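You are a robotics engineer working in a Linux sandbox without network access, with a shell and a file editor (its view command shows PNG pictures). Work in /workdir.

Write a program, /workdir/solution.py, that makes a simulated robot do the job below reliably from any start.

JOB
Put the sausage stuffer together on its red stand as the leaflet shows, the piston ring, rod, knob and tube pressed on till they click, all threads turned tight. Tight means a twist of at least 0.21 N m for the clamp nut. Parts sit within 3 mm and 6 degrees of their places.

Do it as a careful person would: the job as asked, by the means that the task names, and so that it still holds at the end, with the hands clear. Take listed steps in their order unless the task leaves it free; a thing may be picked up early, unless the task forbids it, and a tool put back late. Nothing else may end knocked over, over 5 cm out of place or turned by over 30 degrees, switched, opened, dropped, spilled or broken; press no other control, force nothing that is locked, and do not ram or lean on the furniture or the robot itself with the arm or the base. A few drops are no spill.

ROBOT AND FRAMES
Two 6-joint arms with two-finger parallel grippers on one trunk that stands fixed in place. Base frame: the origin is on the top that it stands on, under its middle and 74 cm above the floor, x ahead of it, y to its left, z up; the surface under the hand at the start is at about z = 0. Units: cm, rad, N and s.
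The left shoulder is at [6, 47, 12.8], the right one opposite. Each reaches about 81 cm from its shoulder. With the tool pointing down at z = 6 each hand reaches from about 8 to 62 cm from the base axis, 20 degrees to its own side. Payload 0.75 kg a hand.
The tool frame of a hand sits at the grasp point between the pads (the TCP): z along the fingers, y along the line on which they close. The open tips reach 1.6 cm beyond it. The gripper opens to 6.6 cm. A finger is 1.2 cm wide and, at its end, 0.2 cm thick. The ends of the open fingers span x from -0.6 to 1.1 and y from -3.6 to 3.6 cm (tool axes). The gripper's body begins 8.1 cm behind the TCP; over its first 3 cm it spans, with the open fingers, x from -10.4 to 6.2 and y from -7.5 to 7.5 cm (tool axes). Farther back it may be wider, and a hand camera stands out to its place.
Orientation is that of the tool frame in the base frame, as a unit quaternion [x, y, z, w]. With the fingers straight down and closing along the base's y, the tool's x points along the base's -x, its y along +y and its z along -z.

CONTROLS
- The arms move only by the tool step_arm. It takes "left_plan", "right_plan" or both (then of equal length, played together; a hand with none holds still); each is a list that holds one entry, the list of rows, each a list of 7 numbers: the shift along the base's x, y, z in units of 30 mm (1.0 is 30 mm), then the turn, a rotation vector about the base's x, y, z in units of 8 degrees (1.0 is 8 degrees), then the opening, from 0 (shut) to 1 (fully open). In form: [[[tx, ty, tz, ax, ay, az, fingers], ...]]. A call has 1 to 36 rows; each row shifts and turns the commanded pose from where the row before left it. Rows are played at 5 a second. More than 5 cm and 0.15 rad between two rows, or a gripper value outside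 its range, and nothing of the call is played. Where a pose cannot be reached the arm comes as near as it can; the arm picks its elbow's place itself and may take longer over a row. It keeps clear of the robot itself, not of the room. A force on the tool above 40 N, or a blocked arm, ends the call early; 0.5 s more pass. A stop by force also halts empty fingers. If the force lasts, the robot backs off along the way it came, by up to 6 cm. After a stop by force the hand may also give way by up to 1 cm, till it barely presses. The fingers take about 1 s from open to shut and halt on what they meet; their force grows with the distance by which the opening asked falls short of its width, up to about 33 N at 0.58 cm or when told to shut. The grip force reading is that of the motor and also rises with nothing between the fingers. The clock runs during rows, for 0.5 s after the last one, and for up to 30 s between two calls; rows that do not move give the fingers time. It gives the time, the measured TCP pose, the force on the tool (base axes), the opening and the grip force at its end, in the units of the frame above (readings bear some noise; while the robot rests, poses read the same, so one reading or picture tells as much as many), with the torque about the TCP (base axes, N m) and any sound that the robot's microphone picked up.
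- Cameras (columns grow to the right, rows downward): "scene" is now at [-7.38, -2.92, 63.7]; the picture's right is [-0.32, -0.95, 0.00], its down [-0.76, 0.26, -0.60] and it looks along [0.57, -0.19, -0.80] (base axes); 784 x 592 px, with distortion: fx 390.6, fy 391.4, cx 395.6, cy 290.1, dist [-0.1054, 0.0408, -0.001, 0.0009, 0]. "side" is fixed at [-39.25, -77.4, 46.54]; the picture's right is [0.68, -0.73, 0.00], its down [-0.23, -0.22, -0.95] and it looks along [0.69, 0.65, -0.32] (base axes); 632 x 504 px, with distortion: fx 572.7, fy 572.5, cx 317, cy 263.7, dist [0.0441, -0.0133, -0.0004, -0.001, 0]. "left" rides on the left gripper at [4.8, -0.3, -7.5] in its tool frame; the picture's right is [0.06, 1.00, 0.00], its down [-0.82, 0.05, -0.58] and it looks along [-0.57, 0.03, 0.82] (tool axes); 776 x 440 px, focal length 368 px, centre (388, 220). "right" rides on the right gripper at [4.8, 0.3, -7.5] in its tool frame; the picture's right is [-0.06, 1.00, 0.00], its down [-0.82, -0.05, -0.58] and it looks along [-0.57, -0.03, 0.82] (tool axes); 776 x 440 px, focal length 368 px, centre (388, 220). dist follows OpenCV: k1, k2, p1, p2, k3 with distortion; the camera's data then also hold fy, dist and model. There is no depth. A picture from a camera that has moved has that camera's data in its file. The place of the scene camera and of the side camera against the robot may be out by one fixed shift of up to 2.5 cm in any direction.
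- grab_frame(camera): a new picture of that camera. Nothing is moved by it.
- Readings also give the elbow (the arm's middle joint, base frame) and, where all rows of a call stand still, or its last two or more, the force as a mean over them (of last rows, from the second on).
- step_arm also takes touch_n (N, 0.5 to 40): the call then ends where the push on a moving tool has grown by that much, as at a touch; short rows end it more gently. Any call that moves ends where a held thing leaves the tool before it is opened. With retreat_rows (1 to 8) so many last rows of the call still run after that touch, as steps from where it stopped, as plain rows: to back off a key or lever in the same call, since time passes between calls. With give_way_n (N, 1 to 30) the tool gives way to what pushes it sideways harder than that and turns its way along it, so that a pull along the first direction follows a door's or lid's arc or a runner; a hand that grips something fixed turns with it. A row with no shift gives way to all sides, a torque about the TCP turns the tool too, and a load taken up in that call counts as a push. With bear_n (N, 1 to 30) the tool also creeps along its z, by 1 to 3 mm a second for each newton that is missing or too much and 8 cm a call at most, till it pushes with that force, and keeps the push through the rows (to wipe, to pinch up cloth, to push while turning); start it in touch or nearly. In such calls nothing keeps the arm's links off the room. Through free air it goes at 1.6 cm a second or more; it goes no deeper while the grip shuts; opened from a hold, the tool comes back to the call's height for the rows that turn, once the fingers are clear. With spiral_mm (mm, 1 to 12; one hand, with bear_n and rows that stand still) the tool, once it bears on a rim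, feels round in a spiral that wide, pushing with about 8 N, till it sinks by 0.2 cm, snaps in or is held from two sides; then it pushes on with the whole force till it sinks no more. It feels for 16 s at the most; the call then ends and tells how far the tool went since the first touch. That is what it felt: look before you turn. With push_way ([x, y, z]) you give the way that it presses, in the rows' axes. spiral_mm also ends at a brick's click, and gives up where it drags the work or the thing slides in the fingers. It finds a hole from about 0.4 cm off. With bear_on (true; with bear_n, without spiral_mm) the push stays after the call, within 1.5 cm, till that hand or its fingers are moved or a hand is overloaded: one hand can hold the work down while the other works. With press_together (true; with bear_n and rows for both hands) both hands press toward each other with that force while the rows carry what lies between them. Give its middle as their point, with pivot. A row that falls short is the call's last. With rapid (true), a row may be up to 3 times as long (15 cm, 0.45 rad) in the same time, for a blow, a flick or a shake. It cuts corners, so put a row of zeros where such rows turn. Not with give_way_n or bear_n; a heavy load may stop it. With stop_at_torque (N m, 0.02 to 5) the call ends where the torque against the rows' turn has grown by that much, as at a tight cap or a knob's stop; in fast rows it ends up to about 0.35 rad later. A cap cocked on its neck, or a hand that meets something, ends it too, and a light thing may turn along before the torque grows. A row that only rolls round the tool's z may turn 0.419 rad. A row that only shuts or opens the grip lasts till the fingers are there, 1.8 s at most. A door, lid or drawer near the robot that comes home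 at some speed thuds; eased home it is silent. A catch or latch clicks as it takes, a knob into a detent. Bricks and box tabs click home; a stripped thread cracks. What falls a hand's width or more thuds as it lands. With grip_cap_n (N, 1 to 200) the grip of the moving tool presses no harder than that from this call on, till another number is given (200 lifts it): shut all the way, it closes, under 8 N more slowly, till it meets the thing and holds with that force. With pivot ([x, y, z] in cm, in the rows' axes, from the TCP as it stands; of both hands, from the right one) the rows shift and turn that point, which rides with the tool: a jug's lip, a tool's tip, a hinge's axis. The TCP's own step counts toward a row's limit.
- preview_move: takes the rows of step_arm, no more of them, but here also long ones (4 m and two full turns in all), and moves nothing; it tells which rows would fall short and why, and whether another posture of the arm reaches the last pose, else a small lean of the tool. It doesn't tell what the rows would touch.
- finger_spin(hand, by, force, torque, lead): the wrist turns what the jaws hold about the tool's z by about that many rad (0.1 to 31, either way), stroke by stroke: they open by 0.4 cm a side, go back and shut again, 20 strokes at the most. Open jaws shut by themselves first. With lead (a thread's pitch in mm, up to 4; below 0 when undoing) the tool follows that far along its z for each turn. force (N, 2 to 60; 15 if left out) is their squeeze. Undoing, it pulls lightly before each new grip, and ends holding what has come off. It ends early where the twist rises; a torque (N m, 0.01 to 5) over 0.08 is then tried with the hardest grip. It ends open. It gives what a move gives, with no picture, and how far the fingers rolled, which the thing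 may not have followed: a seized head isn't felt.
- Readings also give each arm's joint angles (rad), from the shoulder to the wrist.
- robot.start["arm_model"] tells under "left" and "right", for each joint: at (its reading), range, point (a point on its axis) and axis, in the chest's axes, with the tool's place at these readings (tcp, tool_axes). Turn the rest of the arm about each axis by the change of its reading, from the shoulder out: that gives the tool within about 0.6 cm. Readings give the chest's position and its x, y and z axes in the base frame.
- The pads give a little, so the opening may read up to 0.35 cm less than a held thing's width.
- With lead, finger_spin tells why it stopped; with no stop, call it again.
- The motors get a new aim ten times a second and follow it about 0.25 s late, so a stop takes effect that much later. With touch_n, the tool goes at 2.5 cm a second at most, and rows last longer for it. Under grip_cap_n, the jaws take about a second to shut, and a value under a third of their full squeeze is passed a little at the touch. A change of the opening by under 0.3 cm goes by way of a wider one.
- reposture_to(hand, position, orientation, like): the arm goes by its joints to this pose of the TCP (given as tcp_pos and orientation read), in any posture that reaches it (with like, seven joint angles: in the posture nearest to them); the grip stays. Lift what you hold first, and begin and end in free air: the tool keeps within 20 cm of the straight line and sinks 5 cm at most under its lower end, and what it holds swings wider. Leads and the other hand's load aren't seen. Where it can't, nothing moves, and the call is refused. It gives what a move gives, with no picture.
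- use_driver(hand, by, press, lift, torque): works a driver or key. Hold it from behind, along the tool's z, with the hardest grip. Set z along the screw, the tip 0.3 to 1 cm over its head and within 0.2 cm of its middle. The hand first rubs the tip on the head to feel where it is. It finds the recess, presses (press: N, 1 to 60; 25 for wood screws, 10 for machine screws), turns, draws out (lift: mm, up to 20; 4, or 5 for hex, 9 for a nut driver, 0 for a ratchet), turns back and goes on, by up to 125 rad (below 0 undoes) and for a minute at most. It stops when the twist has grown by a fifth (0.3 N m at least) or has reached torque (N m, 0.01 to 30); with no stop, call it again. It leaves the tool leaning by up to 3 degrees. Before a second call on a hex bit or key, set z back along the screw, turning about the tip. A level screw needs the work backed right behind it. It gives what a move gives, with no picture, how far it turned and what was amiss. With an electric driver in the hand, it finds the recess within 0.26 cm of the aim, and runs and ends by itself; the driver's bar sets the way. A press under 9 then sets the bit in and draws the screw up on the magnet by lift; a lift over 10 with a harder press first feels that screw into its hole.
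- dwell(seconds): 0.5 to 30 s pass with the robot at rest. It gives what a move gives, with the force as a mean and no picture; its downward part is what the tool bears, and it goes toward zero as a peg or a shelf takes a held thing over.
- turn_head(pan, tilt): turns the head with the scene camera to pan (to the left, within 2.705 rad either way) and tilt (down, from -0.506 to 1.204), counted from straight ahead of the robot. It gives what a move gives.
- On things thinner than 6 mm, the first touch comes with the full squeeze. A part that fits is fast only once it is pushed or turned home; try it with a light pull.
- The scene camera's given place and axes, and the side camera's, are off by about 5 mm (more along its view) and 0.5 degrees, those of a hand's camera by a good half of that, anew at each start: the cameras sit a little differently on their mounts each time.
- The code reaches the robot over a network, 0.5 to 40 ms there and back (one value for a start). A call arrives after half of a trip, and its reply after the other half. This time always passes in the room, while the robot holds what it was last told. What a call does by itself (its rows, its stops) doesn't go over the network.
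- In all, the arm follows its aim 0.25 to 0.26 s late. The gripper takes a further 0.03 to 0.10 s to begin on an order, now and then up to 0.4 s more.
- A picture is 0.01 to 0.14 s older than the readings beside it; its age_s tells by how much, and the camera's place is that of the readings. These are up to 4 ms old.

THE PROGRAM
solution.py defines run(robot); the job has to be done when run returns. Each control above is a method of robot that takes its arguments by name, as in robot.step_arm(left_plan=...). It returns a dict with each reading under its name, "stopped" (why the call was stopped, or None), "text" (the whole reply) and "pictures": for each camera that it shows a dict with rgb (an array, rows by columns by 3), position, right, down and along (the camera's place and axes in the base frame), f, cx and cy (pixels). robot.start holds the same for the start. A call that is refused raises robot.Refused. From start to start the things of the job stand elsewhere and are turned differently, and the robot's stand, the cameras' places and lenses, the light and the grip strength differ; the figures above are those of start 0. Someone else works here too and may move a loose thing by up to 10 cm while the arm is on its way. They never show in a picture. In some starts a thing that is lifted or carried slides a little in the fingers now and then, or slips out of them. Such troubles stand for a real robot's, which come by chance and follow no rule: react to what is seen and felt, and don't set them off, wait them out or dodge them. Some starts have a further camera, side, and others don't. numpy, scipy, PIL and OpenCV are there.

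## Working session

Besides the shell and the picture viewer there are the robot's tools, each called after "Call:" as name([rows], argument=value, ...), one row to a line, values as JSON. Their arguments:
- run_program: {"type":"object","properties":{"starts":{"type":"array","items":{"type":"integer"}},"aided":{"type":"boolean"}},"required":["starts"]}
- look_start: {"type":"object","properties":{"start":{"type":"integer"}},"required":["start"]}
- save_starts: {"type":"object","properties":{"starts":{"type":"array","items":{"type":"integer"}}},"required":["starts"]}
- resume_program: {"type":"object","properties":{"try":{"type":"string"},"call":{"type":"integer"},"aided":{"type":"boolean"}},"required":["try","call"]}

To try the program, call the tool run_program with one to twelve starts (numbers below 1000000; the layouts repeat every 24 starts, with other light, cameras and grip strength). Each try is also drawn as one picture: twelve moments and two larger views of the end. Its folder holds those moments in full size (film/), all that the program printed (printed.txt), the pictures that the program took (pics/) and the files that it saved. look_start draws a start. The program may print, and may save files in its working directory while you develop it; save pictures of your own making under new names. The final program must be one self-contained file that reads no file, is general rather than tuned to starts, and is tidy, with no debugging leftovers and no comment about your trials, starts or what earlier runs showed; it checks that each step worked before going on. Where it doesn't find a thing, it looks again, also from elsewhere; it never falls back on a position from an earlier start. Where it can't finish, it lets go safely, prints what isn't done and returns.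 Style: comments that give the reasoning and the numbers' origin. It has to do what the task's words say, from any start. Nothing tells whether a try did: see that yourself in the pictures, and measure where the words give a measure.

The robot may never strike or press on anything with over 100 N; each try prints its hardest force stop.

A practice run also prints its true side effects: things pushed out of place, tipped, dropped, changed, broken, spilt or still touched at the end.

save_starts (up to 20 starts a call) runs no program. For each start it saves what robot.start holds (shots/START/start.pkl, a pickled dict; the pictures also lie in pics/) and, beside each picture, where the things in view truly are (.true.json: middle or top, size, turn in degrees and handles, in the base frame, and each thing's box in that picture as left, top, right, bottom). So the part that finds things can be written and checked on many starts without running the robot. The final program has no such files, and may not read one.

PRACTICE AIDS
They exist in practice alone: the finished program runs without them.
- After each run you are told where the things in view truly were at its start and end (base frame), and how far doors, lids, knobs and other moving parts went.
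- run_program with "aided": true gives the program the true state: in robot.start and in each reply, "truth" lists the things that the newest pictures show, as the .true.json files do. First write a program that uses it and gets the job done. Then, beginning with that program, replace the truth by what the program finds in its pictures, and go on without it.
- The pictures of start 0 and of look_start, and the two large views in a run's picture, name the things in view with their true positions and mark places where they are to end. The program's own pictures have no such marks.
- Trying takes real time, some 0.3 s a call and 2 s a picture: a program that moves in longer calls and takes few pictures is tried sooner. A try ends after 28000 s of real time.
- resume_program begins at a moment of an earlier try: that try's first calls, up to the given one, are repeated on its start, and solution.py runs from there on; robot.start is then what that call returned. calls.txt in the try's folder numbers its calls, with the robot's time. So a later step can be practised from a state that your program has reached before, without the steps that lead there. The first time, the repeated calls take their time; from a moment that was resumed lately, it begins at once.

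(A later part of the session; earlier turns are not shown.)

```bash
cd /workdir; cat src/g_job.py | head -520
```

```text
# ---------------------------------------------------------------- the job

# Where a part can be held: the height on its axis that goes between the pads (0.5 cm from
# the fingertips), its width there, and the opening on the way down.
GRIPS = {
    "seal": [(0.65, 5.98, 6.6)],
    "piston": [(2.6, 2.22, 4.2)],
    "ring": [(0.85, 5.17, 6.6)],
    "rod": [(9.5, 1.2, 3.6)],
    "barrel": [(9.5, 6.0, 6.6)],
    "yoke": [(0.85, 3.9, 5.6)],
    "bush": [(1.8, 3.0, 4.6)],
    "nut": [(1.15, 2.88, 4.4)],
    "knob": [(2.15, 4.35, 6.0)],
    "tube": [(1.0, 3.05, 4.8), (5, 1.7, 3.2), (8, 1.6, 3.2)],
}
# The leans of the fingers against a part's axis (degrees) at which it can be put in: best,
# least and most. The rings are thin, so the fingertips' corners would land first; the barrel
# must leave its lower end in view; the tube goes on from the side, below the yoke.
LEANS = dict.fromkeys(GRIPS, (0, -50, 50)) | {
    "seal": (0, -10, 10), "ring": (0, -10, 10), "barrel": (20, 15, 60), "tube": (-55, -70, -50)}

# Views of the stand for calibration, chosen so that every joint takes several angles:
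# heading (from the direction in which the arm reaches), lean, sideways lean, TCP height.
STAND_VIEWS = [(0, 0, 0, 28), (0, 15, 0, 36), (0, 25, 0, 27), (0, 10, -25, 27), (-60, 10, 0, 27),
               (-100, -10, 0, 27), (-50, 0, 25, 27), (50, 15, 0, 27), (100, -10, 0, 27), (60, 0, -25, 27)]


# The twist to read at a tight nut: the 0.21 N m asked for, up to 0.1 of friction in the wrist,
# and a margin. The fingers slip at about 0.5.
TWIST = 0.4


def bearing(way):
    return np.degrees(np.arctan2(way[1], way[0]))


def kind_of(name):
    return name.split()[0]


def grasps(kind):
    """The ways to hold a part, the handiest first, as (cost, its pose in the tool frame, grip).
    Parts go to the pads' middle, 0.3 cm off the tool's axis; nuts go on the axis."""
    (best, least, most), ways = LEANS[kind], []
    pad, body = shifted(0 if kind == "nut" else 0.3, 0, TIP - 0.5), part_points(kind)
    for (k, grip), lean in itertools.product(enumerate(GRIPS[kind]), range(-135, 136, 5)):
        x, y, z = put(pad @ inv(shifted(z=grip[0]) @ downward(90, lean)), body).T
        if z.min() < -7 or (kind != "yoke" and (np.abs(y) > grip[2] / 2)[(z < TIP) & (np.abs(x) < 1.5)].any()):
            continue  # the part would meet the palm, or a wider stretch of it the fingers
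        beyond = max(least - lean, lean - most, 0)
        cost = 0.2 * k + (2.5 + 0.01 * beyond if beyond else 0.04 * abs(lean - best))
        ways += [(cost, pad @ inv(shifted(z=grip[0]) @ downward(heading, lean)), grip)
                 for heading in range(0, 360, 180 if kind == "yoke" else 15)]
    return sorted(ways, key=lambda way: way[0])


class Job:
    def __init__(self, robot):
        self.robot, self.room = robot, Room()
        self.arm = Arm(robot, "right", self.room)
        self.parts = {}  # name -> pose, loose or fitted, but not while held
        self.last_seen, self.fitted = {}, []
        self.held = None  # (name, pose in the tool frame)
        self.home = self.arm.q

    @property
    def stand(self):
        return self.arm.calibration.stand

    def note(self, name, T):
        """Record where a part is, or with None that it isn't where it was."""
        if name in self.parts:
            self.last_seen[name] = self.parts.pop(name)[:3, 3]
        self.room.posts.pop(name, None)
        if T is not None:
            self.parts[name], self.room.posts[name] = T, part_posts(kind_of(name), T)

    def bodies(self, but=()):
        bodies = {name: (SOLIDS[kind_of(name)], T) for name, T in self.parts.items()}
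        bodies["stand"] = SOLIDS["stand"], self.stand
        if self.held:
            bodies[self.held[0]] = SOLIDS[kind_of(self.held[0])], self.arm.pose @ self.held[1]
        return [body for name, body in bodies.items() if name not in but]

    # ------------------------------------------------------------ first look

    def view_of(self, arm, point, turn, height):
        """Tool pose at this height from which `point` shows above the fingers in the picture."""
        camera = turn @ arm.mount
        ray = camera[:3, :3] @ [0, -0.2, 1]
        return shifted(*(point - ray * (point[2] - height - camera[2, 3]) / ray[2] - camera[:3, 3])) @ turn

    def calibrate(self, arm, stand):
        way = stand[:2, 3] - arm.model.points[0, :2]
        frames, readings = [], []
        for heading, lean, sideways, height in STAND_VIEWS:
            turn = downward(bearing(way) + heading, lean) @ turned(x=-sideways)
            q = arm.model.solve(self.view_of(arm, put(stand, 6 * UP), turn, height))
            if q is not None and arm.travel(q):
                frames.append(arm.frame())
                readings.append(arm.q)
        arm.calibration = Calibration(arm.model, measure_mount(frames, arm.mount, arm.width), stand, [3, 3, 0.2])
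        mount = arm.calibration.mount
        pictures = [Picture(f, arm.calibration.camera(q), mount, arm.width) for f, q in zip(frames, readings)]
        arm.table = table_hue(pictures)
        for picture in pictures:
            picture.table = arm.table
        if arm.calibration.begin(pictures, readings) < 0.55:  # a right fit confirms about 0.8
            raise Stuck("the arm could not be calibrated on the stand")
        return pictures

    def free_cells(self, but=()):
        """Cells in which a loose part can lie: not in the robot, the stand, another part or the leaflet."""
        free = CELLS[:, 0] < self.room.leaflet_foot
        for name, posts in self.room.posts.items():
            if name not in (*but, "clutter"):
                for x, y, radius, _ in posts:
                    free &= np.hypot(CELLS[:, 0] - x, CELLS[:, 1] - y) > radius - 0.5
        return free

    def survey(self):
        scene = Picture(self.robot.start["pictures"]["scene"])
        scene.table = table_hue([scene])
        rough = find_stand(scene)
        # Till then the stand is known to 3 cm and the tall loose parts not at all.
        self.room.posts["unknown"] = [(*rough[:2, 3], 40, TIE_ROD_TOP)]
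        pictures = self.calibrate(self.arm, rough)
        del self.room.posts["unknown"]
        self.room.add_stand(self.stand)
        T = fit([scene], SOLIDS["stand"], spot_stand(scene, self.stand), spread(1.5, 0.5), (), (6, 4, 3, 2, 2))[0]
        scene.camera = self.stand @ inv(T) @ scene.camera
        pictures.append(scene)

        like, weight = plan_view(pictures, "table", 0)
        bare = (like * (weight > 0)).max(0) > 0.3
        behind = bare[:, np.abs(CELLS_Y - self.stand[1, 3]) < 14].mean(1) < 0.3
        self.room.leaflet_foot = min(CELLS_X[behind & (CELLS_X > self.stand[0, 3] + 7)], default=np.inf) - 0.6
        for name in "barrel", "yoke", "tube", "seal", "ring", "rod", "piston", "knob", "bush", "nut 1", "nut 2":
            found = search(pictures, kind_of(name), laid_out(kind_of(name)), self.free_cells(), self.bodies())
            if found and found[0][0] > 0.33:
                self.note(name, found[0][1])
        # What else covers the table is taken as 4 cm high, like the rack and the other kit's parts.
        free = self.free_cells().reshape(bare.shape).astype(np.uint8)
        clutter = (cv2.erode(free, np.ones((7, 7), np.uint8)) > 0) & ~bare & (weight.sum(0) > 0.2)
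        self.room.posts["clutter"] = [(CELLS_X[2 * i], CELLS_Y[2 * j], 0.3, 4) for i, j in np.argwhere(clutter[::2, ::2])]

    # ------------------------------------------------------------ picking

    def rise(self, name, tool):
        """How far above this tool pose the fingertips are well clear of the part."""
        return 2.5 + self.room.posts[name][0][3] - put(tool, TIP * UP)[2]

    def plan_grasp(self, name):
        """The best way to hold a part where it lies: handy, and well clear of everything."""
        arm, T, best = self.arm, self.parts[name], (np.inf,)
        on_rack = put(T, part_points(kind_of(name)))[:, 2].min() > 0.5
        for cost, held, grip in grasps(kind_of(name)):
            tool, points = T @ inv(held), hand_points(grip[2])
            cost += 2 * abs(tool[2, 1])
            if cost >= best[0] or abs(tool[2, 1]) > 0.3 or put(tool, points)[:, 2].min() < 0.1:
                continue
            q = arm.model.solve(tool)
            if q is None or arm.model.solve(shifted(z=self.rise(name, tool)) @ tool, q) is None:
                continue
            gap = self.room.arm_gap(arm.model, q, points, (name, "clutter"))
            soft = gap if on_rack else self.room.arm_gap(arm.model, q, points, (name,))
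            cost += 3 * max(0, 1.5 - gap) ** 2 + 0.7 * np.clip(0.8 - soft, 0, 1.5) + 0.1 * abs(q[5])
            if gap > 0.3 and cost < best[0]:
                best = cost, held, grip
        if len(best) == 1:
            raise Stuck(f"the {name} can't be reached")
        return best[1:]

    def confirm(self, name, picture):
        """The part's pose in a close picture, or None if it isn't near where it was."""
        kind = kind_of(name)
        doubt = spread([0.3, 0.3, 0.03], [0.2, 0.2, 3])
        T, share, _ = fit([picture], SOLIDS[kind], self.parts[name], doubt, self.bodies([name]), (16, 12, 8, 6, 4, 3, 2))
        return T if share > 0.42 else None

    def overhead(self, point, turn):
        """A picture of `point` from well above, the camera turned by `turn` degrees from the arm's way."""
        arm = self.arm
        way = point[:2] - arm.model.points[0, :2]
        for lean, height in itertools.product((0, 15, 30, 45), (20, 26)):
            q = arm.model.solve(self.view_of(arm, point, downward(bearing(way) + turn, lean), height))
            if q is not None and self.room.arm_gap(arm.model, q, hand_points(arm.OPEN)) > 2:
                arm.travel(q, opening=arm.OPEN)
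                return [arm.look()]
        return []

    def hunt(self, name, near):
        """Find a part that isn't where it was: first round `near`, then all over the table."""
        self.note(name, None)
        spots = [(near, 0), (near, 70), (near, -70)]
        spots += [(np.array([x, y, 0]), 0) for x, y in ((20, -25), (40, -35), (42, -5), (20, 0), (30, 10))]
        pictures = []
        for point, turn in spots:
            pictures += self.overhead(point, turn)
            found = search(pictures, kind_of(name), laid_out(kind_of(name)) + resting(kind_of(name)), self.free_cells(), self.bodies()) if len(pictures) > 1 else []
            print("    hunt", [(round(m, 2), T[:3, 3]) for m, T in found])
            if found and found[0][0] > 0.4:
                return self.note(name, found[0][1])
        raise Stuck(f"the {name} is nowhere to be seen")

    def pick(self, name):
        arm = self.arm
        if name not in self.parts:
            self.hunt(name, self.last_seen.get(name, self.stand[:3, 3]) * [1, 1, 0])
        held, (z, width, opening) = self.plan_grasp(name)
        tool = self.parts[name] @ inv(held)
        rise = self.rise(name, tool)
        arm.travel(arm.model.solve(shifted(z=rise) @ tool), opening=opening)
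        T = self.confirm(name, arm.look())
        self.note(name, T)
        if T is None:
            raise Stuck(f"the {name} has been moved")
        arm.settle(shifted(z=rise - 2) @ T @ inv(held), -UP, 0.12)
        arm.move(T @ inv(held), 0.6)
        arm.grip(0)
        self.note(name, None)
        if abs(arm.width - width + 0.15) > 0.45:  # the pads give by about 0.15 cm
            arm.grip(opening)
            raise Stuck(f"the {name} could not be gripped")
        held = inv(arm.pose) @ T
        held[1, 3] -= put(held, z * UP)[1]  # the jaws centre it
        self.held, self.gripped, self.views, self.opening = (name, held), held, [], opening
        arm.move(shifted(z=5 if name == "rod" else 2.5) @ arm.pose, 0.8)

    def plan_rest(self):
        """A free place on the table for the held part, from which it can be picked up as needed:
        upright if the hand allows, else with its top towards the arm."""
        (name, held), arm = self.held, self.arm
        kind, points, shoulder = kind_of(name), hand_points(self.opening), arm.model.points[0]
        spots = grid(np.arange(14, 46, 3), np.arange(-36, 4, 3), [0])
        spots = spots[np.argsort(np.abs(norm(spots - shoulder, axis=1) - 42))]
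        for rest in resting(kind)[name == "tube":]:
            rest = min((rest @ turned(z=spin) for spin in range(0, 360, 3)), key=lambda R: (R @ inv(held))[2, 2])
            if put(rest @ inv(held), points)[:, 2].min() < 0:
                continue
            for spot, turn in itertools.product(spots, (180, 135, 225, 90, 270, 0)):
                T = shifted(*spot) @ turned(z=bearing(spot - shoulder) + turn) @ rest
                if self.room.gap(put(T, part_points(kind))) > 3 and (q := arm.model.solve(T @ inv(held))) is not None:
                    if self.room.arm_gap(arm.model, q, points[points[:, 2] < 0], ["clutter"]) > min(4, put(T @ inv(held), HAND_BODY)[:, 2].min() - 0.2):
                        return T
        return None

    def lay_down(self):
        """Put the held part on the table, if the way it is held allows that."""
        (name, held), arm, T = self.held, self.arm, self.plan_rest()
        if T is not None:
            arm.travel(arm.model.solve(shifted(z=4) @ T @ inv(held)), [put(held, part_points(kind_of(name)))])
            arm.move(T @ inv(held), 0.6, free=False)
            arm.grip(self.opening)
            self.held = None
            self.note(name, T)
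            arm.move(shifted(z=self.rise(name, arm.pose)) @ arm.pose, 1.0)

    # ------------------------------------------------------------ fitting

    def plan_insertion(self, target, rise, release):
        """The target turned about its axis so that the hand has most room there."""
        (name, held), arm = self.held, self.arm
        points, best = hand_points(release), (np.inf, None)
        _, least, most = LEANS[kind_of(name)]
        if not least - 3 - 10 * (name == "ring") < np.degrees(np.arctan2(-held[0, 2], -held[2, 2])) < most + 10:
            raise Stuck(f"the {name} needs another grip")
        for turn in (0, 180) if name == "yoke" else range(0, 360, 5):
            goal = target @ turned(z=turn)
            q = arm.model.solve(goal @ inv(held))
            if q is None or arm.model.solve(goal @ shifted(z=rise) @ inv(held), q) is None:
                continue
            gap = self.room.arm_gap(arm.model, q, points[points[:, 2] < -2], ["clutter", "rod", "barrel"] if name != "tube" else ["clutter"])
            cost = max(0, 1.5 - gap) ** 2 + 0.1 * abs(q[5]) + 2 * (1 + (goal @ inv(held))[2, 2])
            if gap > 0.1 and cost < best[0]:
                best = cost, goal
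        if best[1] is None:
            raise Stuck(f"there is no room to put the {name} in")
        return best[1]

    def measure_held(self, picture):
        """Measure how the part lies in the fingers. It stays put in the pictures while what is
        behind it changes, so all of them are fitted together, unless it has slid."""
        name, held = self.held
        tool, solids, others = self.arm.pose, SOLIDS[kind_of(name)], self.bodies([name])
        for view in self.views:
            view.camera = picture.camera

        def fitted(pictures, guess, shift, turn, reaches, start=None):
            A = carry(put(tool, TIP * UP), (tool @ guess)[:3, 3])
            T = fit(pictures, solids, tool @ guess, A @ spread(shift, turn, tool) @ A.T, others, reaches, start)[0]
            return picture.evidence(solids, T, others, 2)[2], T

        self.views.append(picture)
        share, T = fitted(self.views, self.gripped, [0.12, 0.05, 0.15], [0.8, 1, 1], (10, 6, 4, 3, 2, 2), tool @ held)
        slid = max((fitted([picture], held, [0.5, 0.06, 0.5], [1, 10, 2], (reach, 16, 12, 8, 6, 4, 3, 2, 2))
                    for reach in (16, 30)), key=lambda f: f[0])
        if slid[0] > share + 0.15:
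            share, T = slid
            self.gripped, self.views = inv(tool) @ T, [picture]
        self.held = name, inv(tool) @ T
        return share

    def sight_stand(self, picture):
        """The shift from where the model has the stand to where this picture shows it."""
        doubt = self.arm.calibration.play(self.arm.q, self.stand[:3, 3], 0.001)
        T = fit([picture], SOLIDS["stand"], self.stand, doubt, self.bodies(["stand"]), (6, 4, 3, 2, 2))[0]
        return T @ inv(self.stand)

    def bring(self, target, hover, release):
        """Carry the held part to `hover` cm before its target. Returns the target, turned as it will lie."""
        arm = self.arm
        self.measure_held(arm.look())
        (name, held), arm.heard = self.held, ""
        place = self.plan_insertion(target, hover, release)
        arm.travel(arm.model.solve(place @ shifted(z=hover) @ inv(held)), [put(held, part_points(kind_of(name)))])
        return place

    def observe(self, place):
        """Measure the held part and the stand from here. Returns the goal to steer the part to."""
        picture = self.arm.look()
        self.measure_held(picture)
        return self.sight_stand(picture) @ place

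    def lower(self, goal, height, pace=0.4):
        """Aim the part at this height before its goal. Returns the height that it comes to."""
        self.arm.move(goal @ shifted(z=height) @ inv(self.held[1]), pace, free=False)
        return (inv(goal) @ self.arm.pose @ self.held[1])[2, 3]

    def line_up(self, goal, height):
        held = self.held[1]
        self.arm.settle(goal @ shifted(z=height) @ inv(held), -goal[:3, 2], 0.055, held[:3, 3])

    def enter(self, place, gate):
        """Get the part past a rim that it meets `gate` cm before its place. If it lands on the
        rim, lift it, measure again and try ever farther to the sides. Returns the goal."""
        for k in range(14):
            aside = 0.035 * np.sqrt(max(k - 1, 0)) * np.array([np.cos(2.4 * k), np.sin(2.4 * k)])
            goal = self.observe(place) @ shifted(*aside)
            self.line_up(goal, gate + 0.4)
            if self.lower(goal, gate - 0.85) < gate - 0.52 or "snap" in self.arm.heard:
                return goal
            self.lower(goal, gate + 1)
        raise Stuck(f"the {self.held[0]} doesn't go in")

    def press(self, goal):
        """Push the part home till it clicks, with 30 N at the most. The arm gives 10 to 20 N
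        for each cm of overtravel."""
        arm = self.arm
        for depth in np.arange(0.2, 2.1, 0.3):
            if "snap" in arm.heard or arm.force @ goal[:3, 2] > 30:
                break
            self.lower(goal, -depth)
        if "snap" not in arm.heard:
            self.lower(goal, 2.5)
            raise Stuck(f"the {self.held[0]} doesn't click")

    def let_go(self, opening, T, rise=4, way=UP):
        arm, name = self.arm, self.held[0]
        arm.grip(opening)
        self.held = None
        self.note(name, T)
        arm.move(pose(rise * way) @ arm.pose, 1.0)
        return self.check(name, arm.look())

    def check(self, name, picture):
        fix = self.sight_stand(picture)
        T, share, _ = fit([picture], SOLIDS[kind_of(name)], fix @ self.parts[name], spread([0.2, 0.2, 0.05], 0.3), self.bodies([name]), (12, 8, 6, 4, 3, 2, 2))
        self.note(name, inv(fix) @ T)
        return picture

    def at(self, z, y=0.0):
        return self.stand @ shifted(0, y, z)

    def over(self, name, z):
        return pose([*self.parts[name][:2, 3], z], self.stand[:3, :3])

    def fit_seal(self, name):
        place = self.bring(self.at(4.6), 4.5, 6.6)
        goal = self.observe(place)
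        self.line_up(goal, 2.2)
        self.lower(goal, 1.75)
        self.let_go(6.6, place)

    def fit_piston(self, name):
        place = self.bring(self.at(5.1), 4, 3.4)
        goal = self.observe(place)
        self.line_up(goal, 0.6)
        self.lower(goal, -0.15)
        self.let_go(3.4, place)

    def fit_ring(self, name):
        place = self.bring(self.over("piston", 6.0), 4, 5.6)
        self.press(self.enter(place, 0.76))
        self.check("piston", self.let_go(5.6, place))

    def fit_rod(self, name):
        place = self.bring(self.over("piston", 6.9), 4.5, 3)
        goal = self.enter(place, 1.55)
        self.lower(goal, 0)
        self.press(goal)
        self.check("piston", self.let_go(3, place))
        self.note("rod", self.over("piston", 6.9))
        self.note("ring", self.over("piston", 6.0))

    def fit_barrel(self, name):
        place = self.bring(self.over("piston", 5.1), 18.5, 6.6)
        goal = self.observe(place)
        self.lower(goal, 12, 1.5)
        self.arm.move(goal @ shifted(z=3.5) @ inv(self.held[1]))
        self.lower(self.enter(place, 1.6), -0.3)
        self.let_go(6.6, place, 9)

    def fit_yoke(self, name):
        place = self.bring(self.at(17.6) @ turned(z=90), 6.2, 5)
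        goal = self.observe(place)
        self.line_up(goal, 4.7)
        self.lower(goal, 3.8)
        self.lower(self.enter(place, 3.16), -0.3)
        self.check("rod", self.let_go(5, place, 6))

    def fit_bush(self, name):
        place = self.bring(self.over("rod", 17.66), 6.2, 4)
        self.lower(self.enter(place, 4.2), 1.9)
        place = pose(self.over("yoke", 17.66)[:3, 3], place[:3, :3])
        self.lower(self.enter(place, 1.14), -0.3)
        self.check("rod", self.let_go(4, place, 5))

    def fit_nut(self, name):
        y = TIE_ROD_Y if "nut" in map(kind_of, self.fitted) else -TIE_ROD_Y
        place = self.bring(self.at(18.8, y), 4.5, 3.8)
        goal = self.enter(place, 1.96)
        self.lower(goal, 0.75)
        self.arm.grip(3.8)
        self.held = None
        self.note(name, place)
        for k in range(6):
            self.stroke(goal[:3, 3] + (0.73 - 0.11 * k) * UP, 0.4, 0.15)
        self.arm.grip(3.8)
        self.arm.move(shifted(z=4) @ self.arm.pose, 1.0)
        self.check(name, self.arm.look())

    def upright(self, nut, wrist):
        """Joints for the upright hand round a nut at this point, with the last joint at `wrist`."""
        q = self.arm.model.solve(shifted(*nut) @ shifted(z=0.6 + TIP) @ downward(0))
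        return np.r_[q[:5], wrist]

    def stroke(self, nut, step, torque, angle=5.6):
        """Wind the open hand back, grip the nut and turn it. False if the twist ended the stroke."""
        arm = self.arm
        arm.grip(3.8)
        arm.settle(arm.model.true(self.upright(nut + 0.2 * UP, arm.q[5])), -UP, 0.15)
        arm.grip(3.8)
        arm.roll(2.8 - angle - arm.aim[5], 0.4)
        arm.grip(0)
        if not 2.5 < arm.width < 3.1:
            raise Stuck("a nut isn't on its tie rod")
        arm.move(shifted(z=-0.15) @ arm.pose, free=False)
        return arm.roll(angle, step, stop_at_torque=torque)

    def wrench(self, nut):
        """Turn a nut till the twist rises, and on in small steps. Returns the greatest twist read."""
        arm, twist = self.arm, 0
        for _ in range(8):
            if not self.stroke(nut, 0.12, 0.3, 4):
                for _ in range(8):
                    arm.roll(0.035, 0.04)
                    twist = max(twist, arm.twist)
                    if twist > TWIST:
                        return twist
        return twist

    def tighten(self):
        """One nut alone only rocks the yoke on the barrel, so the first is taken twice."""
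        arm = self.arm
        for name in "nut 2", "nut 1", "nut 2":
            place = self.parts[name]
            arm.travel(self.upright(place[:3, 3] + 4 * UP, 0), opening=3.8)
            twist = self.wrench((self.sight_stand(arm.look()) @ place)[:3, 3])
            arm.grip(3.8)
            arm.move(shifted(z=4) @ arm.pose, 1.0)
            self.check(name, arm.look())
            if twist < TWIST - 0.08:
                raise Stuck(f"{name} doesn't come tight")

    def fit_knob(self, name):
        place = self.bring(self.over("rod", 20.73), 4, 5.4)
        self.press(self.enter(place, 1.17))
        self.let_go(5.4, place)

    def fit_tube(self, name):
        place = self.bring(self.stand @ SPOUT @ shifted(z=5.35), 3.2, self.opening)
        self.press(self.enter(place, 1.2))
        self.let_go(self.opening, place, 5, -self.arm.pose[:3, 2])

    def mount(self, name):
        """Fetch and fit one part. After a mishap it gets a fresh grip."""
        arm = self.arm
        for _ in range(7):
            try:
                if self.held:
                    self.lay_down()
                if not self.held:
                    self.pick(name)
                getattr(self, "fit_" + kind_of(name))(name)
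                return self.fitted.append(name)
            except Stuck as trouble:
                print(f"{name}: {trouble}")
                if isinstance(trouble, Dropped) and self.held:
                    self.last_seen[name], self.held = (arm.pose @ self.held[1])[:3, 3], None
                    arm.grip(arm.OPEN)
        raise Stuck(f"the {name} could not be fitted")

    def park(self):
        """The open hand goes back to where it began, high above the table."""
        self.arm.travel(self.home, opening=self.arm.OPEN)


STEPS = [("survey",), *[("mount", name) for name in ("seal", "piston", "ring", "rod", "barrel", "yoke", "bush", "nut 1", "nut 2")],
```

```bash
cd /workdir; tail -3 src/g_job.py; cat src/h_run.py; cat src/f_arm.py; cat src/e_room.py; cat src/b_parts.py
```

```text
STEPS = [("survey",), *[("mount", name) for name in ("seal", "piston", "ring", "rod", "barrel", "yoke", "bush", "nut 1", "nut 2")],
         ("tighten",), ("mount", "knob"), ("mount", "tube"), ("park",)]


def run(robot):
    job = Job(robot)
    for name, *args in STEPS:
        getattr(job, name)(*args)
# ---------------------------------------------------------------- moving

class Stuck(Exception):
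    """An attempt that can't be finished."""


class Dropped(Stuck):
    """The part has left the fingers."""


class Bumped(Stuck):
    """The robot ended a move at its force limit."""


class Arm:
    """One arm, commanded in true poses.

    Friction and sag make each joint stop short of its aim, so the aim is set ahead of the
    wanted angle. What this model misses is followed, from move to move, by a Kalman filter.
    """

    # In rad, fitted to some hundred moves: friction, its growth with the load, and the sag.
    FRICTION = np.array([2, 9.5, 8.5, 3, 5, 4]) * 1e-3
    FRICTION_BY_LOAD = np.array([0, 3.7, 0, 0, 0, 0]) * 1e-3
    SAG_BY_LOAD = np.array([0, -8, -3.7, 0, 0, 0]) * 1e-3
    SCATTER = 0.003
    OPEN = 6.6

    def __init__(self, robot, side, room):
        self.robot, self.side, self.room = robot, side, room
        self.model = Kinematics(robot.start["arm_model"][side], np.array(robot.start["chest position"]))
        self.opening = self.OPEN  # as asked; `width` is as read
        self.way = np.zeros(6)  # the direction in which each joint last moved
        self.heard = ""  # all sounds since this was last cleared
        self.read(robot.start)
        self.start_over()
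        self.mount = inv(self.read_pose) @ Picture(robot.start["pictures"][side]).camera
        self.calibration = self.table = None

    def start_over(self):
        """The robot's commanded pose is the measured one, give or take some millimetres."""
        self.aim, self.miss, self.miss_doubt = self.q.copy(), np.zeros(6), spread(0.2, 0.4)

    def read(self, reply):
        """Take the joint angles (good to 0.5 mrad) sharpened by the TCP's reading (0.1 mm, 1 mrad)."""
        self.reply, self.width = reply, reply[self.side + "_gripper_width"]
        self.force, self.twist = np.array(reply[self.side + "_force"]), reply[self.side + "_ft_torque"][2]
        *axis, w = reply[self.side + "_orientation"]
        self.read_pose = pose(reply[self.side + "_tcp_pos"], rot(unit(np.array(axis)) * 2 * np.arctan2(norm(axis), w)))
        q = np.array(reply[self.side + "_joint angles"])[JOINTS]
        T, J = self.model.jacobian(q)
        weighted = J.T / np.repeat([0.012, 0.001], 3) ** 2
        self.q = q + np.linalg.solve(weighted @ J + np.eye(6) / 0.0005 ** 2, weighted @ twist_to(self.read_pose, T))

    @property
    def pose(self):
        return self.model.true(self.q)

    def frame(self):
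        return self.robot.grab_frame(camera=self.side)["pictures"][self.side]

    def look(self):
        mount = self.calibration.mount
        picture = Picture(self.frame(), self.pose @ mount, mount, self.width)
        picture.table = self.table
        return picture

    def play(self, twists, **options):
        """Play twists of the commanded pose as rows. False if the stop that was asked for came."""
        rows = [[*(t[:3] / 3), *(np.degrees(t[3:]) / 8), self.opening / self.OPEN] for t in twists]
        for first in range(0, len(rows), 36):
            self.read(self.robot.step_arm(**{self.side + "_plan": [rows[first:first + 36]]}, **options))
            why, self.heard = self.reply["stopped"], self.heard + str(self.reply.get("heard", ""))
            if why or "commanded pose is now" in self.reply["text"]:
                self.start_over()
            if why and "left the tool" in why:
                raise Dropped("a part slipped out of the fingers")
            if why and ("passed its limit" in why or not options):
                raise Bumped("the arm ran into something")
            if why:
                return False
        return True

    def send(self, aims, **options):
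        """Go through joint aims, one to a row where a row's limits (5 cm, 0.15 rad) allow."""
        twists, last = [], self.model.forward(self.aim)[0]
        for aim in aims:
            T = self.model.forward(aim)[0]
            step = twist_to(T, last)
            n = int(max(norm(step[:3]) / 4.9, norm(step[3:]) / 0.147)) + 1
            twists += [step / n] * n
            last, self.aim = T, aim
        return self.play(twists, **options)

    def to_joints(self, q):
        """Matrix from `miss` (a shift along the base's axes, a turn about the tool's) to joint angles."""
        T, J = self.model.jacobian(q)
        G = inv(J)
        return np.c_[G[:, :3], G[:, 3:] @ T[:3, :3]]

    def ahead(self, q, way):
        """The aim at which joints that move in these directions come to rest at q."""
        load = self.model.load(q)
        friction = self.FRICTION + self.FRICTION_BY_LOAD * np.abs(load)
        return q + way * friction + self.SAG_BY_LOAD * load + self.to_joints(q) @ self.miss

    def learn(self, moved, travel):
        """Update `miss` from the joints that have just moved freely. It drifts by about
        3 mrad a joint for each radian of travel."""
        G = self.to_joints(self.q)
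        self.miss_doubt += inv(G) @ np.diag(0.003 ** 2 * (travel + 0.05)) @ inv(G).T
        H, error = G[moved], np.clip(self.aim - self.ahead(self.q, self.way), -0.015, 0.015)[moved]
        gain = self.miss_doubt @ H.T @ inv(H @ self.miss_doubt @ H.T + self.SCATTER ** 2 * np.eye(len(H)))
        self.miss += gain @ error
        self.miss_doubt -= gain @ H @ self.miss_doubt

    def follow(self, path, pace=3.0, free=True, **options):
        """Go through joint vectors at `pace` cm a row. `free`: nothing is touched on the way."""
        aims, aim, first, wanted, run = [], self.aim, self.q, self.q, np.zeros(6)
        for start, end in zip([self.q, *path], path):
            move = self.model.jacobian((start + end) / 2)[1] @ (end - start)
            n = int(max(norm(move[:3]) / pace, norm(move[3:]) / min(0.13, 0.06 * pace))) + 1
            for q in np.linspace(start, end, n + 1)[1:]:
                # A joint is thrown into reverse only for more than an encoder's step.
                step = q - wanted
                moves = (step * self.way > 0) | (np.abs(step) > 0.0015)
                run = np.where(moves, step + run * (run * step > 0), run)
                self.way, wanted = np.where(moves, np.sign(step), self.way), np.where(moves, q, wanted)
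                aim = np.where(moves, self.ahead(q, self.way), aim)
                aims.append(aim)
        done = self.send(aims, **options)
        if done and free:
            self.learn(np.abs(run) > 0.012, np.abs(self.q - first))
        return done

    def line(self, goal, q=None, step=1.5):
        """Joint vectors along the straight line to a pose, or None if it leaves the reach."""
        q = self.q if q is None else q
        start = self.model.true(q)
        move, path = twist_to(goal, start), []
        n = int(max(norm(move[:3]) / step, norm(move[3:]) / 0.1)) + 1
        for k in range(1, n + 1):
            q = self.model.solve(nudge(start, move * k / n), q)
            if q is None:
                return None
            path.append(q)
        return path

    def move(self, goal, pace=1.5, **options):
        path = self.line(goal, step=pace)
        if path is None:
            raise Stuck("a pose is out of reach")
        return self.follow(path, 1.01 * pace, **options)

    def settle(self, goal, way, tolerance, point=(0, 0, 0)):
        """Come to `goal` ready to go on along `way`, with the tool's `point` within the tolerance
        of that line. Joints stick and then jump, so a correction takes a run-up of 12 mrad,
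        and each move still scatters by 0.6 mm: it is repeated till one is good."""
        self.move(goal)
        q = self.model.solve(goal, self.q)
        rate = np.linalg.solve(self.model.jacobian(q)[1], np.r_[way, 0, 0, 0])
        for _ in range(8):
            error = put(goal, point) - put(self.pose, point)
            if norm(error - 0.7 * way * (error @ way)) < tolerance:
                break
            self.way = np.where(rate > 0, 1, -1)
            back = self.ahead(q - self.way * np.maximum(0.4 * np.abs(rate), 0.012), -self.way)
            self.send([back, back, self.ahead(q, self.way), self.ahead(q, self.way)])
            self.learn(self.way != 0, np.zeros(6))

    def grip(self, opening):
        """Move the fingers. The aim goes to the middle of the joints' friction first, so that
        the arm neither presses nor creeps when it is shaken."""
        self.opening, self.way = float(np.clip(opening, 0, self.OPEN)), np.zeros(6)
        self.send([self.ahead(self.q, self.way)] * 2)

    def roll(self, angle, step, **options):
        """Turn the last joint alone, by `step` rad a row."""
        axis = self.model.forward(self.aim)[0][:3, :3] @ rot(-self.miss[3:]) @ UP
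        self.aim = self.aim + angle * np.eye(6)[5]
        self.miss[3:] = rot(-angle * UP) @ self.miss[3:]
        n = int(abs(angle) / step) + 1
        return self.play([np.r_[0, 0, 0, axis * angle / n]] * n, **options)

    def route(self, q_goal, points, without):
        """The shortest clear way: straight up, across (if need be by way of a point beside
        the goal), and straight down. Across, the joints move evenly."""
        def column(q):
            nodes, T = [q], self.model.true(q)
            while len(nodes) < 10 and (q := self.model.solve(shifted(z=3 * len(nodes)) @ T, q)) is not None:
                nodes.append(q)
            return nodes

        def length(a, b):
            return norm((b - a) * [40, 40, 30, 10, 15, 5])  # cm that a radian moves the hand

        def clear(a, b):
            if (key := (id(a), id(b))) not in known:
                known[key] = all(
                    self.room.arm_gap(self.model, q, points, without) > 1.5
                    and put(self.model.true(q), points)[:, 2].min() > 2
                    for q in np.linspace(a, b, int(length(a, b) / 1.5) + 2))
            return known[key]

        ups, downs, known = column(self.q), column(q_goal), {}
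        goal = self.model.true(q_goal)
        beside = [self.model.solve(shifted(*(reach * unit(way)), z) @ goal, q_goal)
                  for way in grid([-1, 0, 1], [-1, 0, 1]) if way.any() for reach in (9, 17) for z in (0, 8)]
        ways = [(i, via, j) for i in range(len(ups)) for j in range(len(downs))
                for via in [[]] + [[q] for q in beside if q is not None]]

        def cost(way):
            across = [ups[way[0]], *way[1], downs[way[2]]]
            return 3 * (way[0] + way[2]) + 12 * len(way[1]) + sum(map(length, across, across[1:]))

        for i, via, j in sorted(ways, key=cost):
            across = [ups[i], *via, downs[j]]
            if all(clear(q, q) for q in across) and all(map(clear, across, across[1:])):
                # Doubled corners give the lagging arm time to reach them.
                return ups[1:i + 1] + [q for q in across for _ in range(2)][1:] + downs[:j][::-1]
        return None

    def travel(self, q_goal, load=(), without=(), opening=None):
        """Go by a clear way, with `load` (points in the tool frame) in the hand."""
        points = np.vstack([hand_points(max(self.width, opening or 0)), *load])
        path = self.route(q_goal, points, (*without, "clutter"))
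        if path is None:
            raise Stuck("there is no clear way for the arm")
        self.opening = opening or self.opening
        return self.follow(path, 2.5 if len(load) else 3.5)


# ---------------------------------------------------------------- keeping clear

def box_points(low, high):
    """Points on a box's faces, close enough that a tie rod can't pass far between them."""
    points = grid(*(np.linspace(a, b, int((b - a) / 1.2) + 2) for a, b in zip(low, high)))
    return points[(np.isclose(points, low) | np.isclose(points, high)).any(1)]


# The gripper behind its fingers, in the tool frame, as measured with the other hand's camera:
# rail, its tapered plate, motor, the unused camera with its strut, the hand camera, the wrist.
HAND_BODY = np.vstack([box_points(*box) for box in [
    ((-2.4, -7.5, -10.7), (2.4, 7.5, -8.1)),
    *[((0.15 * y - 3.5, -y, -10.7), (3.5 - 0.15 * y, y, -10.3)) for y in (1, 2.5, 3.5, 5)],
    ((-2.5, -1.8, -14), (2.5, 1.8, -10.7)), ((-10.4, -2.1, -14.5), (-5, 2.1, -10.2)),
    ((-5, -1, -13), (-2.5, 1, -10.5)), ((3.5, -1.2, -9.5), (6.2, 1.2, -6.8)),
    ((-2.7, -2.7, -20), (2.7, 2.7, -14))]])
# One finger in slices: z, its reach along x, and along y beyond half the opening.
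FINGER = np.vstack([grid(np.linspace(x0, x1, 5), np.linspace(y0, y1, 3), [z]) for z, x0, x1, y0, y1 in [
    (1.6, -0.3, 0.85, 0, 0.2), (0.6, -0.6, 1.1, 0.1, 0.55), (-0.5, -0.95, 1.3, 0.2, 1.0),
    (-2, -1.5, 1.7, 0.35, 1.6), (-3.5, -2.0, 2.3, 0.5, 2.3), (-5, -2.6, 3.0, 0.6, 2.8),
    (-6.5, -2.6, 3.0, 0.3, 2.8), (-8, -2, 2, 0.3, 2.8)]])
# The forearm's underside, as (along it from the wrist, sideways, down): motors, then the tube.
FOREARM = [grid(np.arange(-2, 12, 1.2), span(4.4, 1.1), [2.3]), grid(np.arange(11.5, 28, 1.2), span(2.2, 1.1), [1.7])]
TIP = 1.6  # the fingertips' reach beyond the TCP


def hand_points(opening):
    finger = FINGER + [0, opening / 2, 0]
    return np.vstack([HAND_BODY, finger, finger * [1, -1, 1]])


def part_points(kind):
    return np.vstack([s.edges(100 * np.ones(3))[0][::3] for s in SOLIDS[kind]])


def part_posts(kind, T):
    """Upright cylinders (x, y, radius, top) that enclose a part."""
    points = put(T, part_points(kind))
    if kind == "yoke":
        spine, radius = put(T, grid(span(5.6, 1.4), [0], [0])), 2.15
    elif abs(T[2, 2]) < 0.9:
        spine = put(T, np.linspace(0, 2, 8)[:, None] * middle_of(kind)[:3, 3])
        radius = SOLIDS[kind][0].outline[:, 0].max()
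    else:
        spine, radius = T[None, :3, 3], norm(points[:, :2] - T[:2, 3], axis=1).max()
    return [(x, y, radius, points[:, 2].max()) for x, y, _ in spine]


class Room:
    """What the arms must keep clear of: upright cylinders by name, and the leaning leaflet."""

    LEAFLET_LEAN, LEAFLET_TOP = 0.58, 26.5  # cm back for each cm up, and its height

    def __init__(self):
        self.leaflet_foot = np.inf
        # The head's pole, and each arm's base plate and shoulder.
        self.posts = {"robot": [(0, 0, 5.5, 10), (-2, 0, 4, 70)]
                      + [(6, y, r, top) for y in (-47, 47) for r, top in ((11, 2.5), (6.8, 18))]}

    def add_stand(self, T):
        posts = [(0, 0, 3.6, 6.4), (-4.2, 0, 1.55, 4.55), (-5.6, 0, 1.1, 4.1)]
        posts += [(x, y, 1.9, 0.9) for x in span(3.4, 3.4) for y in span(6, 3)]
        ties = [(0, y, 0.4, TIE_ROD_TOP) for y in (-TIE_ROD_Y, TIE_ROD_Y)]
        for name, local in ("stand", posts), ("tie rods", ties):
            self.posts[name] = [(*put(T, [x, y, 0])[:2], r, top) for x, y, r, top in local]

    def gap(self, points, without=()):
        """The least distance from the points to anything but the table and the named things."""
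        posts = np.array([p for name, group in self.posts.items() if name not in without for p in group])
        low, high = points.min(0) - 5, points.max(0) + 5
        posts = posts[(posts[:, 3] > low[2]) & ((posts[:, :2] + posts[:, 2:3] > low[:2])
                                                & (posts[:, :2] - posts[:, 2:3] < high[:2])).all(1)]
        x, y, z = points.T[:, :, None]
        to_posts = np.maximum(np.hypot(x - posts[:, 0], y - posts[:, 1]) - posts[:, 2], z - posts[:, 3])
        before = (self.leaflet_foot + self.LEAFLET_LEAN * z - x) / np.hypot(1, self.LEAFLET_LEAN)
        return min(to_posts.min(initial=5), np.maximum(before, z - self.LEAFLET_TOP).min())

    def arm_gap(self, kinematics, q, points, without=()):
        """The same for an arm: its forearm, and `points` that ride with its tool."""
        T, axes, joints = kinematics.forward(kinematics.bent(q))
        forearm = np.vstack([joints[4] + local @ [-axes[3], side, np.cross(side, axes[3])]
                             for local, side in zip(FOREARM, (axes[4], axes[2]))])
        return min(self.gap(put(T, points), without), self.gap(forearm, without),
                   put(T, HAND_BODY)[:, 2].min())


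def downward(heading, lean=0.0):
    """Tool pose with the fingers down. Its camera looks along `heading` (degrees from x),
    and the fingers lean that way by `lean`, about the line on which they close."""
    return turned(z=heading) @ turned(y=180 - lean)


# ---------------------------------------------------------------- the kit

# All sizes were measured by fitting these outlines to close-up pictures from many sides.
# A part's origin is the middle of its underside, z its axis. The stand's origin is on the
# table under the cup, with the spout towards -x and the tie rods along y.
TIE_ROD_Y, TIE_ROD_TOP = 5.41, 20.76
SPOUT = shifted(z=3.0) @ turned(y=-90)

SOLIDS = {
    "stand": [
        Slab(4.97, 7.48, 0.2, 0.6),
        Lathe([(3.606, 0.6), (3.606, 6.38), (3.247, 6.38), (3.247, 4.6), (1.144, 4.6), (0, 4.6)],
              blind=[0]),
        Lathe([(1.54, 3), (1.54, 5.26), (1.064, 5.26), (1.064, 6.555), (0.65, 6.555), (0.65, 3.5)],
              SPOUT, blind=[0, 5]),
        *[Lathe([(0.39, 0.6), (0.39, TIE_ROD_TOP), (0, TIE_ROD_TOP)], shifted(y=y), blind=[0])
          for y in (-TIE_ROD_Y, TIE_ROD_Y)],
        *[Lathe([(0.476, 0.6), (0.476, 0.975), (0, 0.975)], shifted(x, y))
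          for x in (-3.72, 3.72) for y in (-6.22, 6.22)]],
    "seal": [Lathe([(2.09, 0), (2.99, 0), (2.99, 0.5), (2.09, 0.5), (2.09, 0)], blind=[4])],
    "piston": [Lathe([(0, 0), (2.61, 0), (2.61, 0.85), (2.0, 0.85), (2.0, 1.66), (1.11, 1.66),
                      (1.11, 3.4), (0.6, 3.4), (0.6, 1.5)], blind=[8])],
    "ring": [Lathe([(2.054, 0), (2.583, 0), (2.583, 0.7), (2.054, 0.7), (2.054, 0)], blind=[4])],
    "rod": [Lathe([(0, 0), (0.45, 0), (0.6, 0.15), (0.6, 14.85), (0.45, 15), (0, 15)], blind=[3])],
    "barrel": [Lathe([(2.7, 0), (3.0, 0), (3.0, 12.5), (2.7, 12.5), (2.7, 0)], blind=[0, 4])],
    "yoke": [
        Slab(7.06, 1.95, 1.19, 1.2),
        *[Lathe([(r, 1.2), (0, 1.2)], shifted(x))
          for x, r in ((0, 1.0), (TIE_ROD_Y, 0.44), (-TIE_ROD_Y, 0.44))]],
    "bush": [Lathe([(0, 0), (0.9, 0), (0.9, 1.14), (1.5, 1.14), (1.5, 2), (0.64, 2), (0.64, 0)],
                   blind=[6])],
    "nut": [Lathe([(0, 0), (0.835, 0), (0.835, 0.56), (1.44, 0.56), (1.44, 1.6), (0.39, 1.6),
                   (0.39, 0)], blind=[6])],
    "knob": [Lathe([(0, 0), (1.37, 0), (1.37, 1.58), (2.175, 1.58), (2.175, 2.65), (1.0, 3.3),
                    (0, 3.35)], blind=[5])],
    "tube": [Lathe([(0, 0), (1.58, 0), (1.58, 1.6), (1.4, 1.6), (0.9, 2.8), (0.78, 10), (0, 10)],
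                   blind=[3, 4])],
}
SYMMETRIC = "seal", "ring", "rod", "barrel", "yoke"  # the same either way up


def finger_corners(opening, side):
    """Corners of a finger's outline in the tool frame, fitted to pictures at four openings:
    the tip's two corners, and a point up the inner and up the outer edge."""
    corners = np.array([(0.85, 0.02, 1.6), (-0.165, 0, 1.57), (-2.156, 0.552, -4), (1.587, 1.572, -2)])
    return (corners + [0, opening / 2, 0]) * [1, side, 1]


def finger_edges(opening):
    fingers = [finger_corners(opening, side) for side in (-1, 1)]
    return [Wires([c[[i, j]] for c in fingers for i, j in ((0, 1), (1, 2), (0, 3))], 16)]
```

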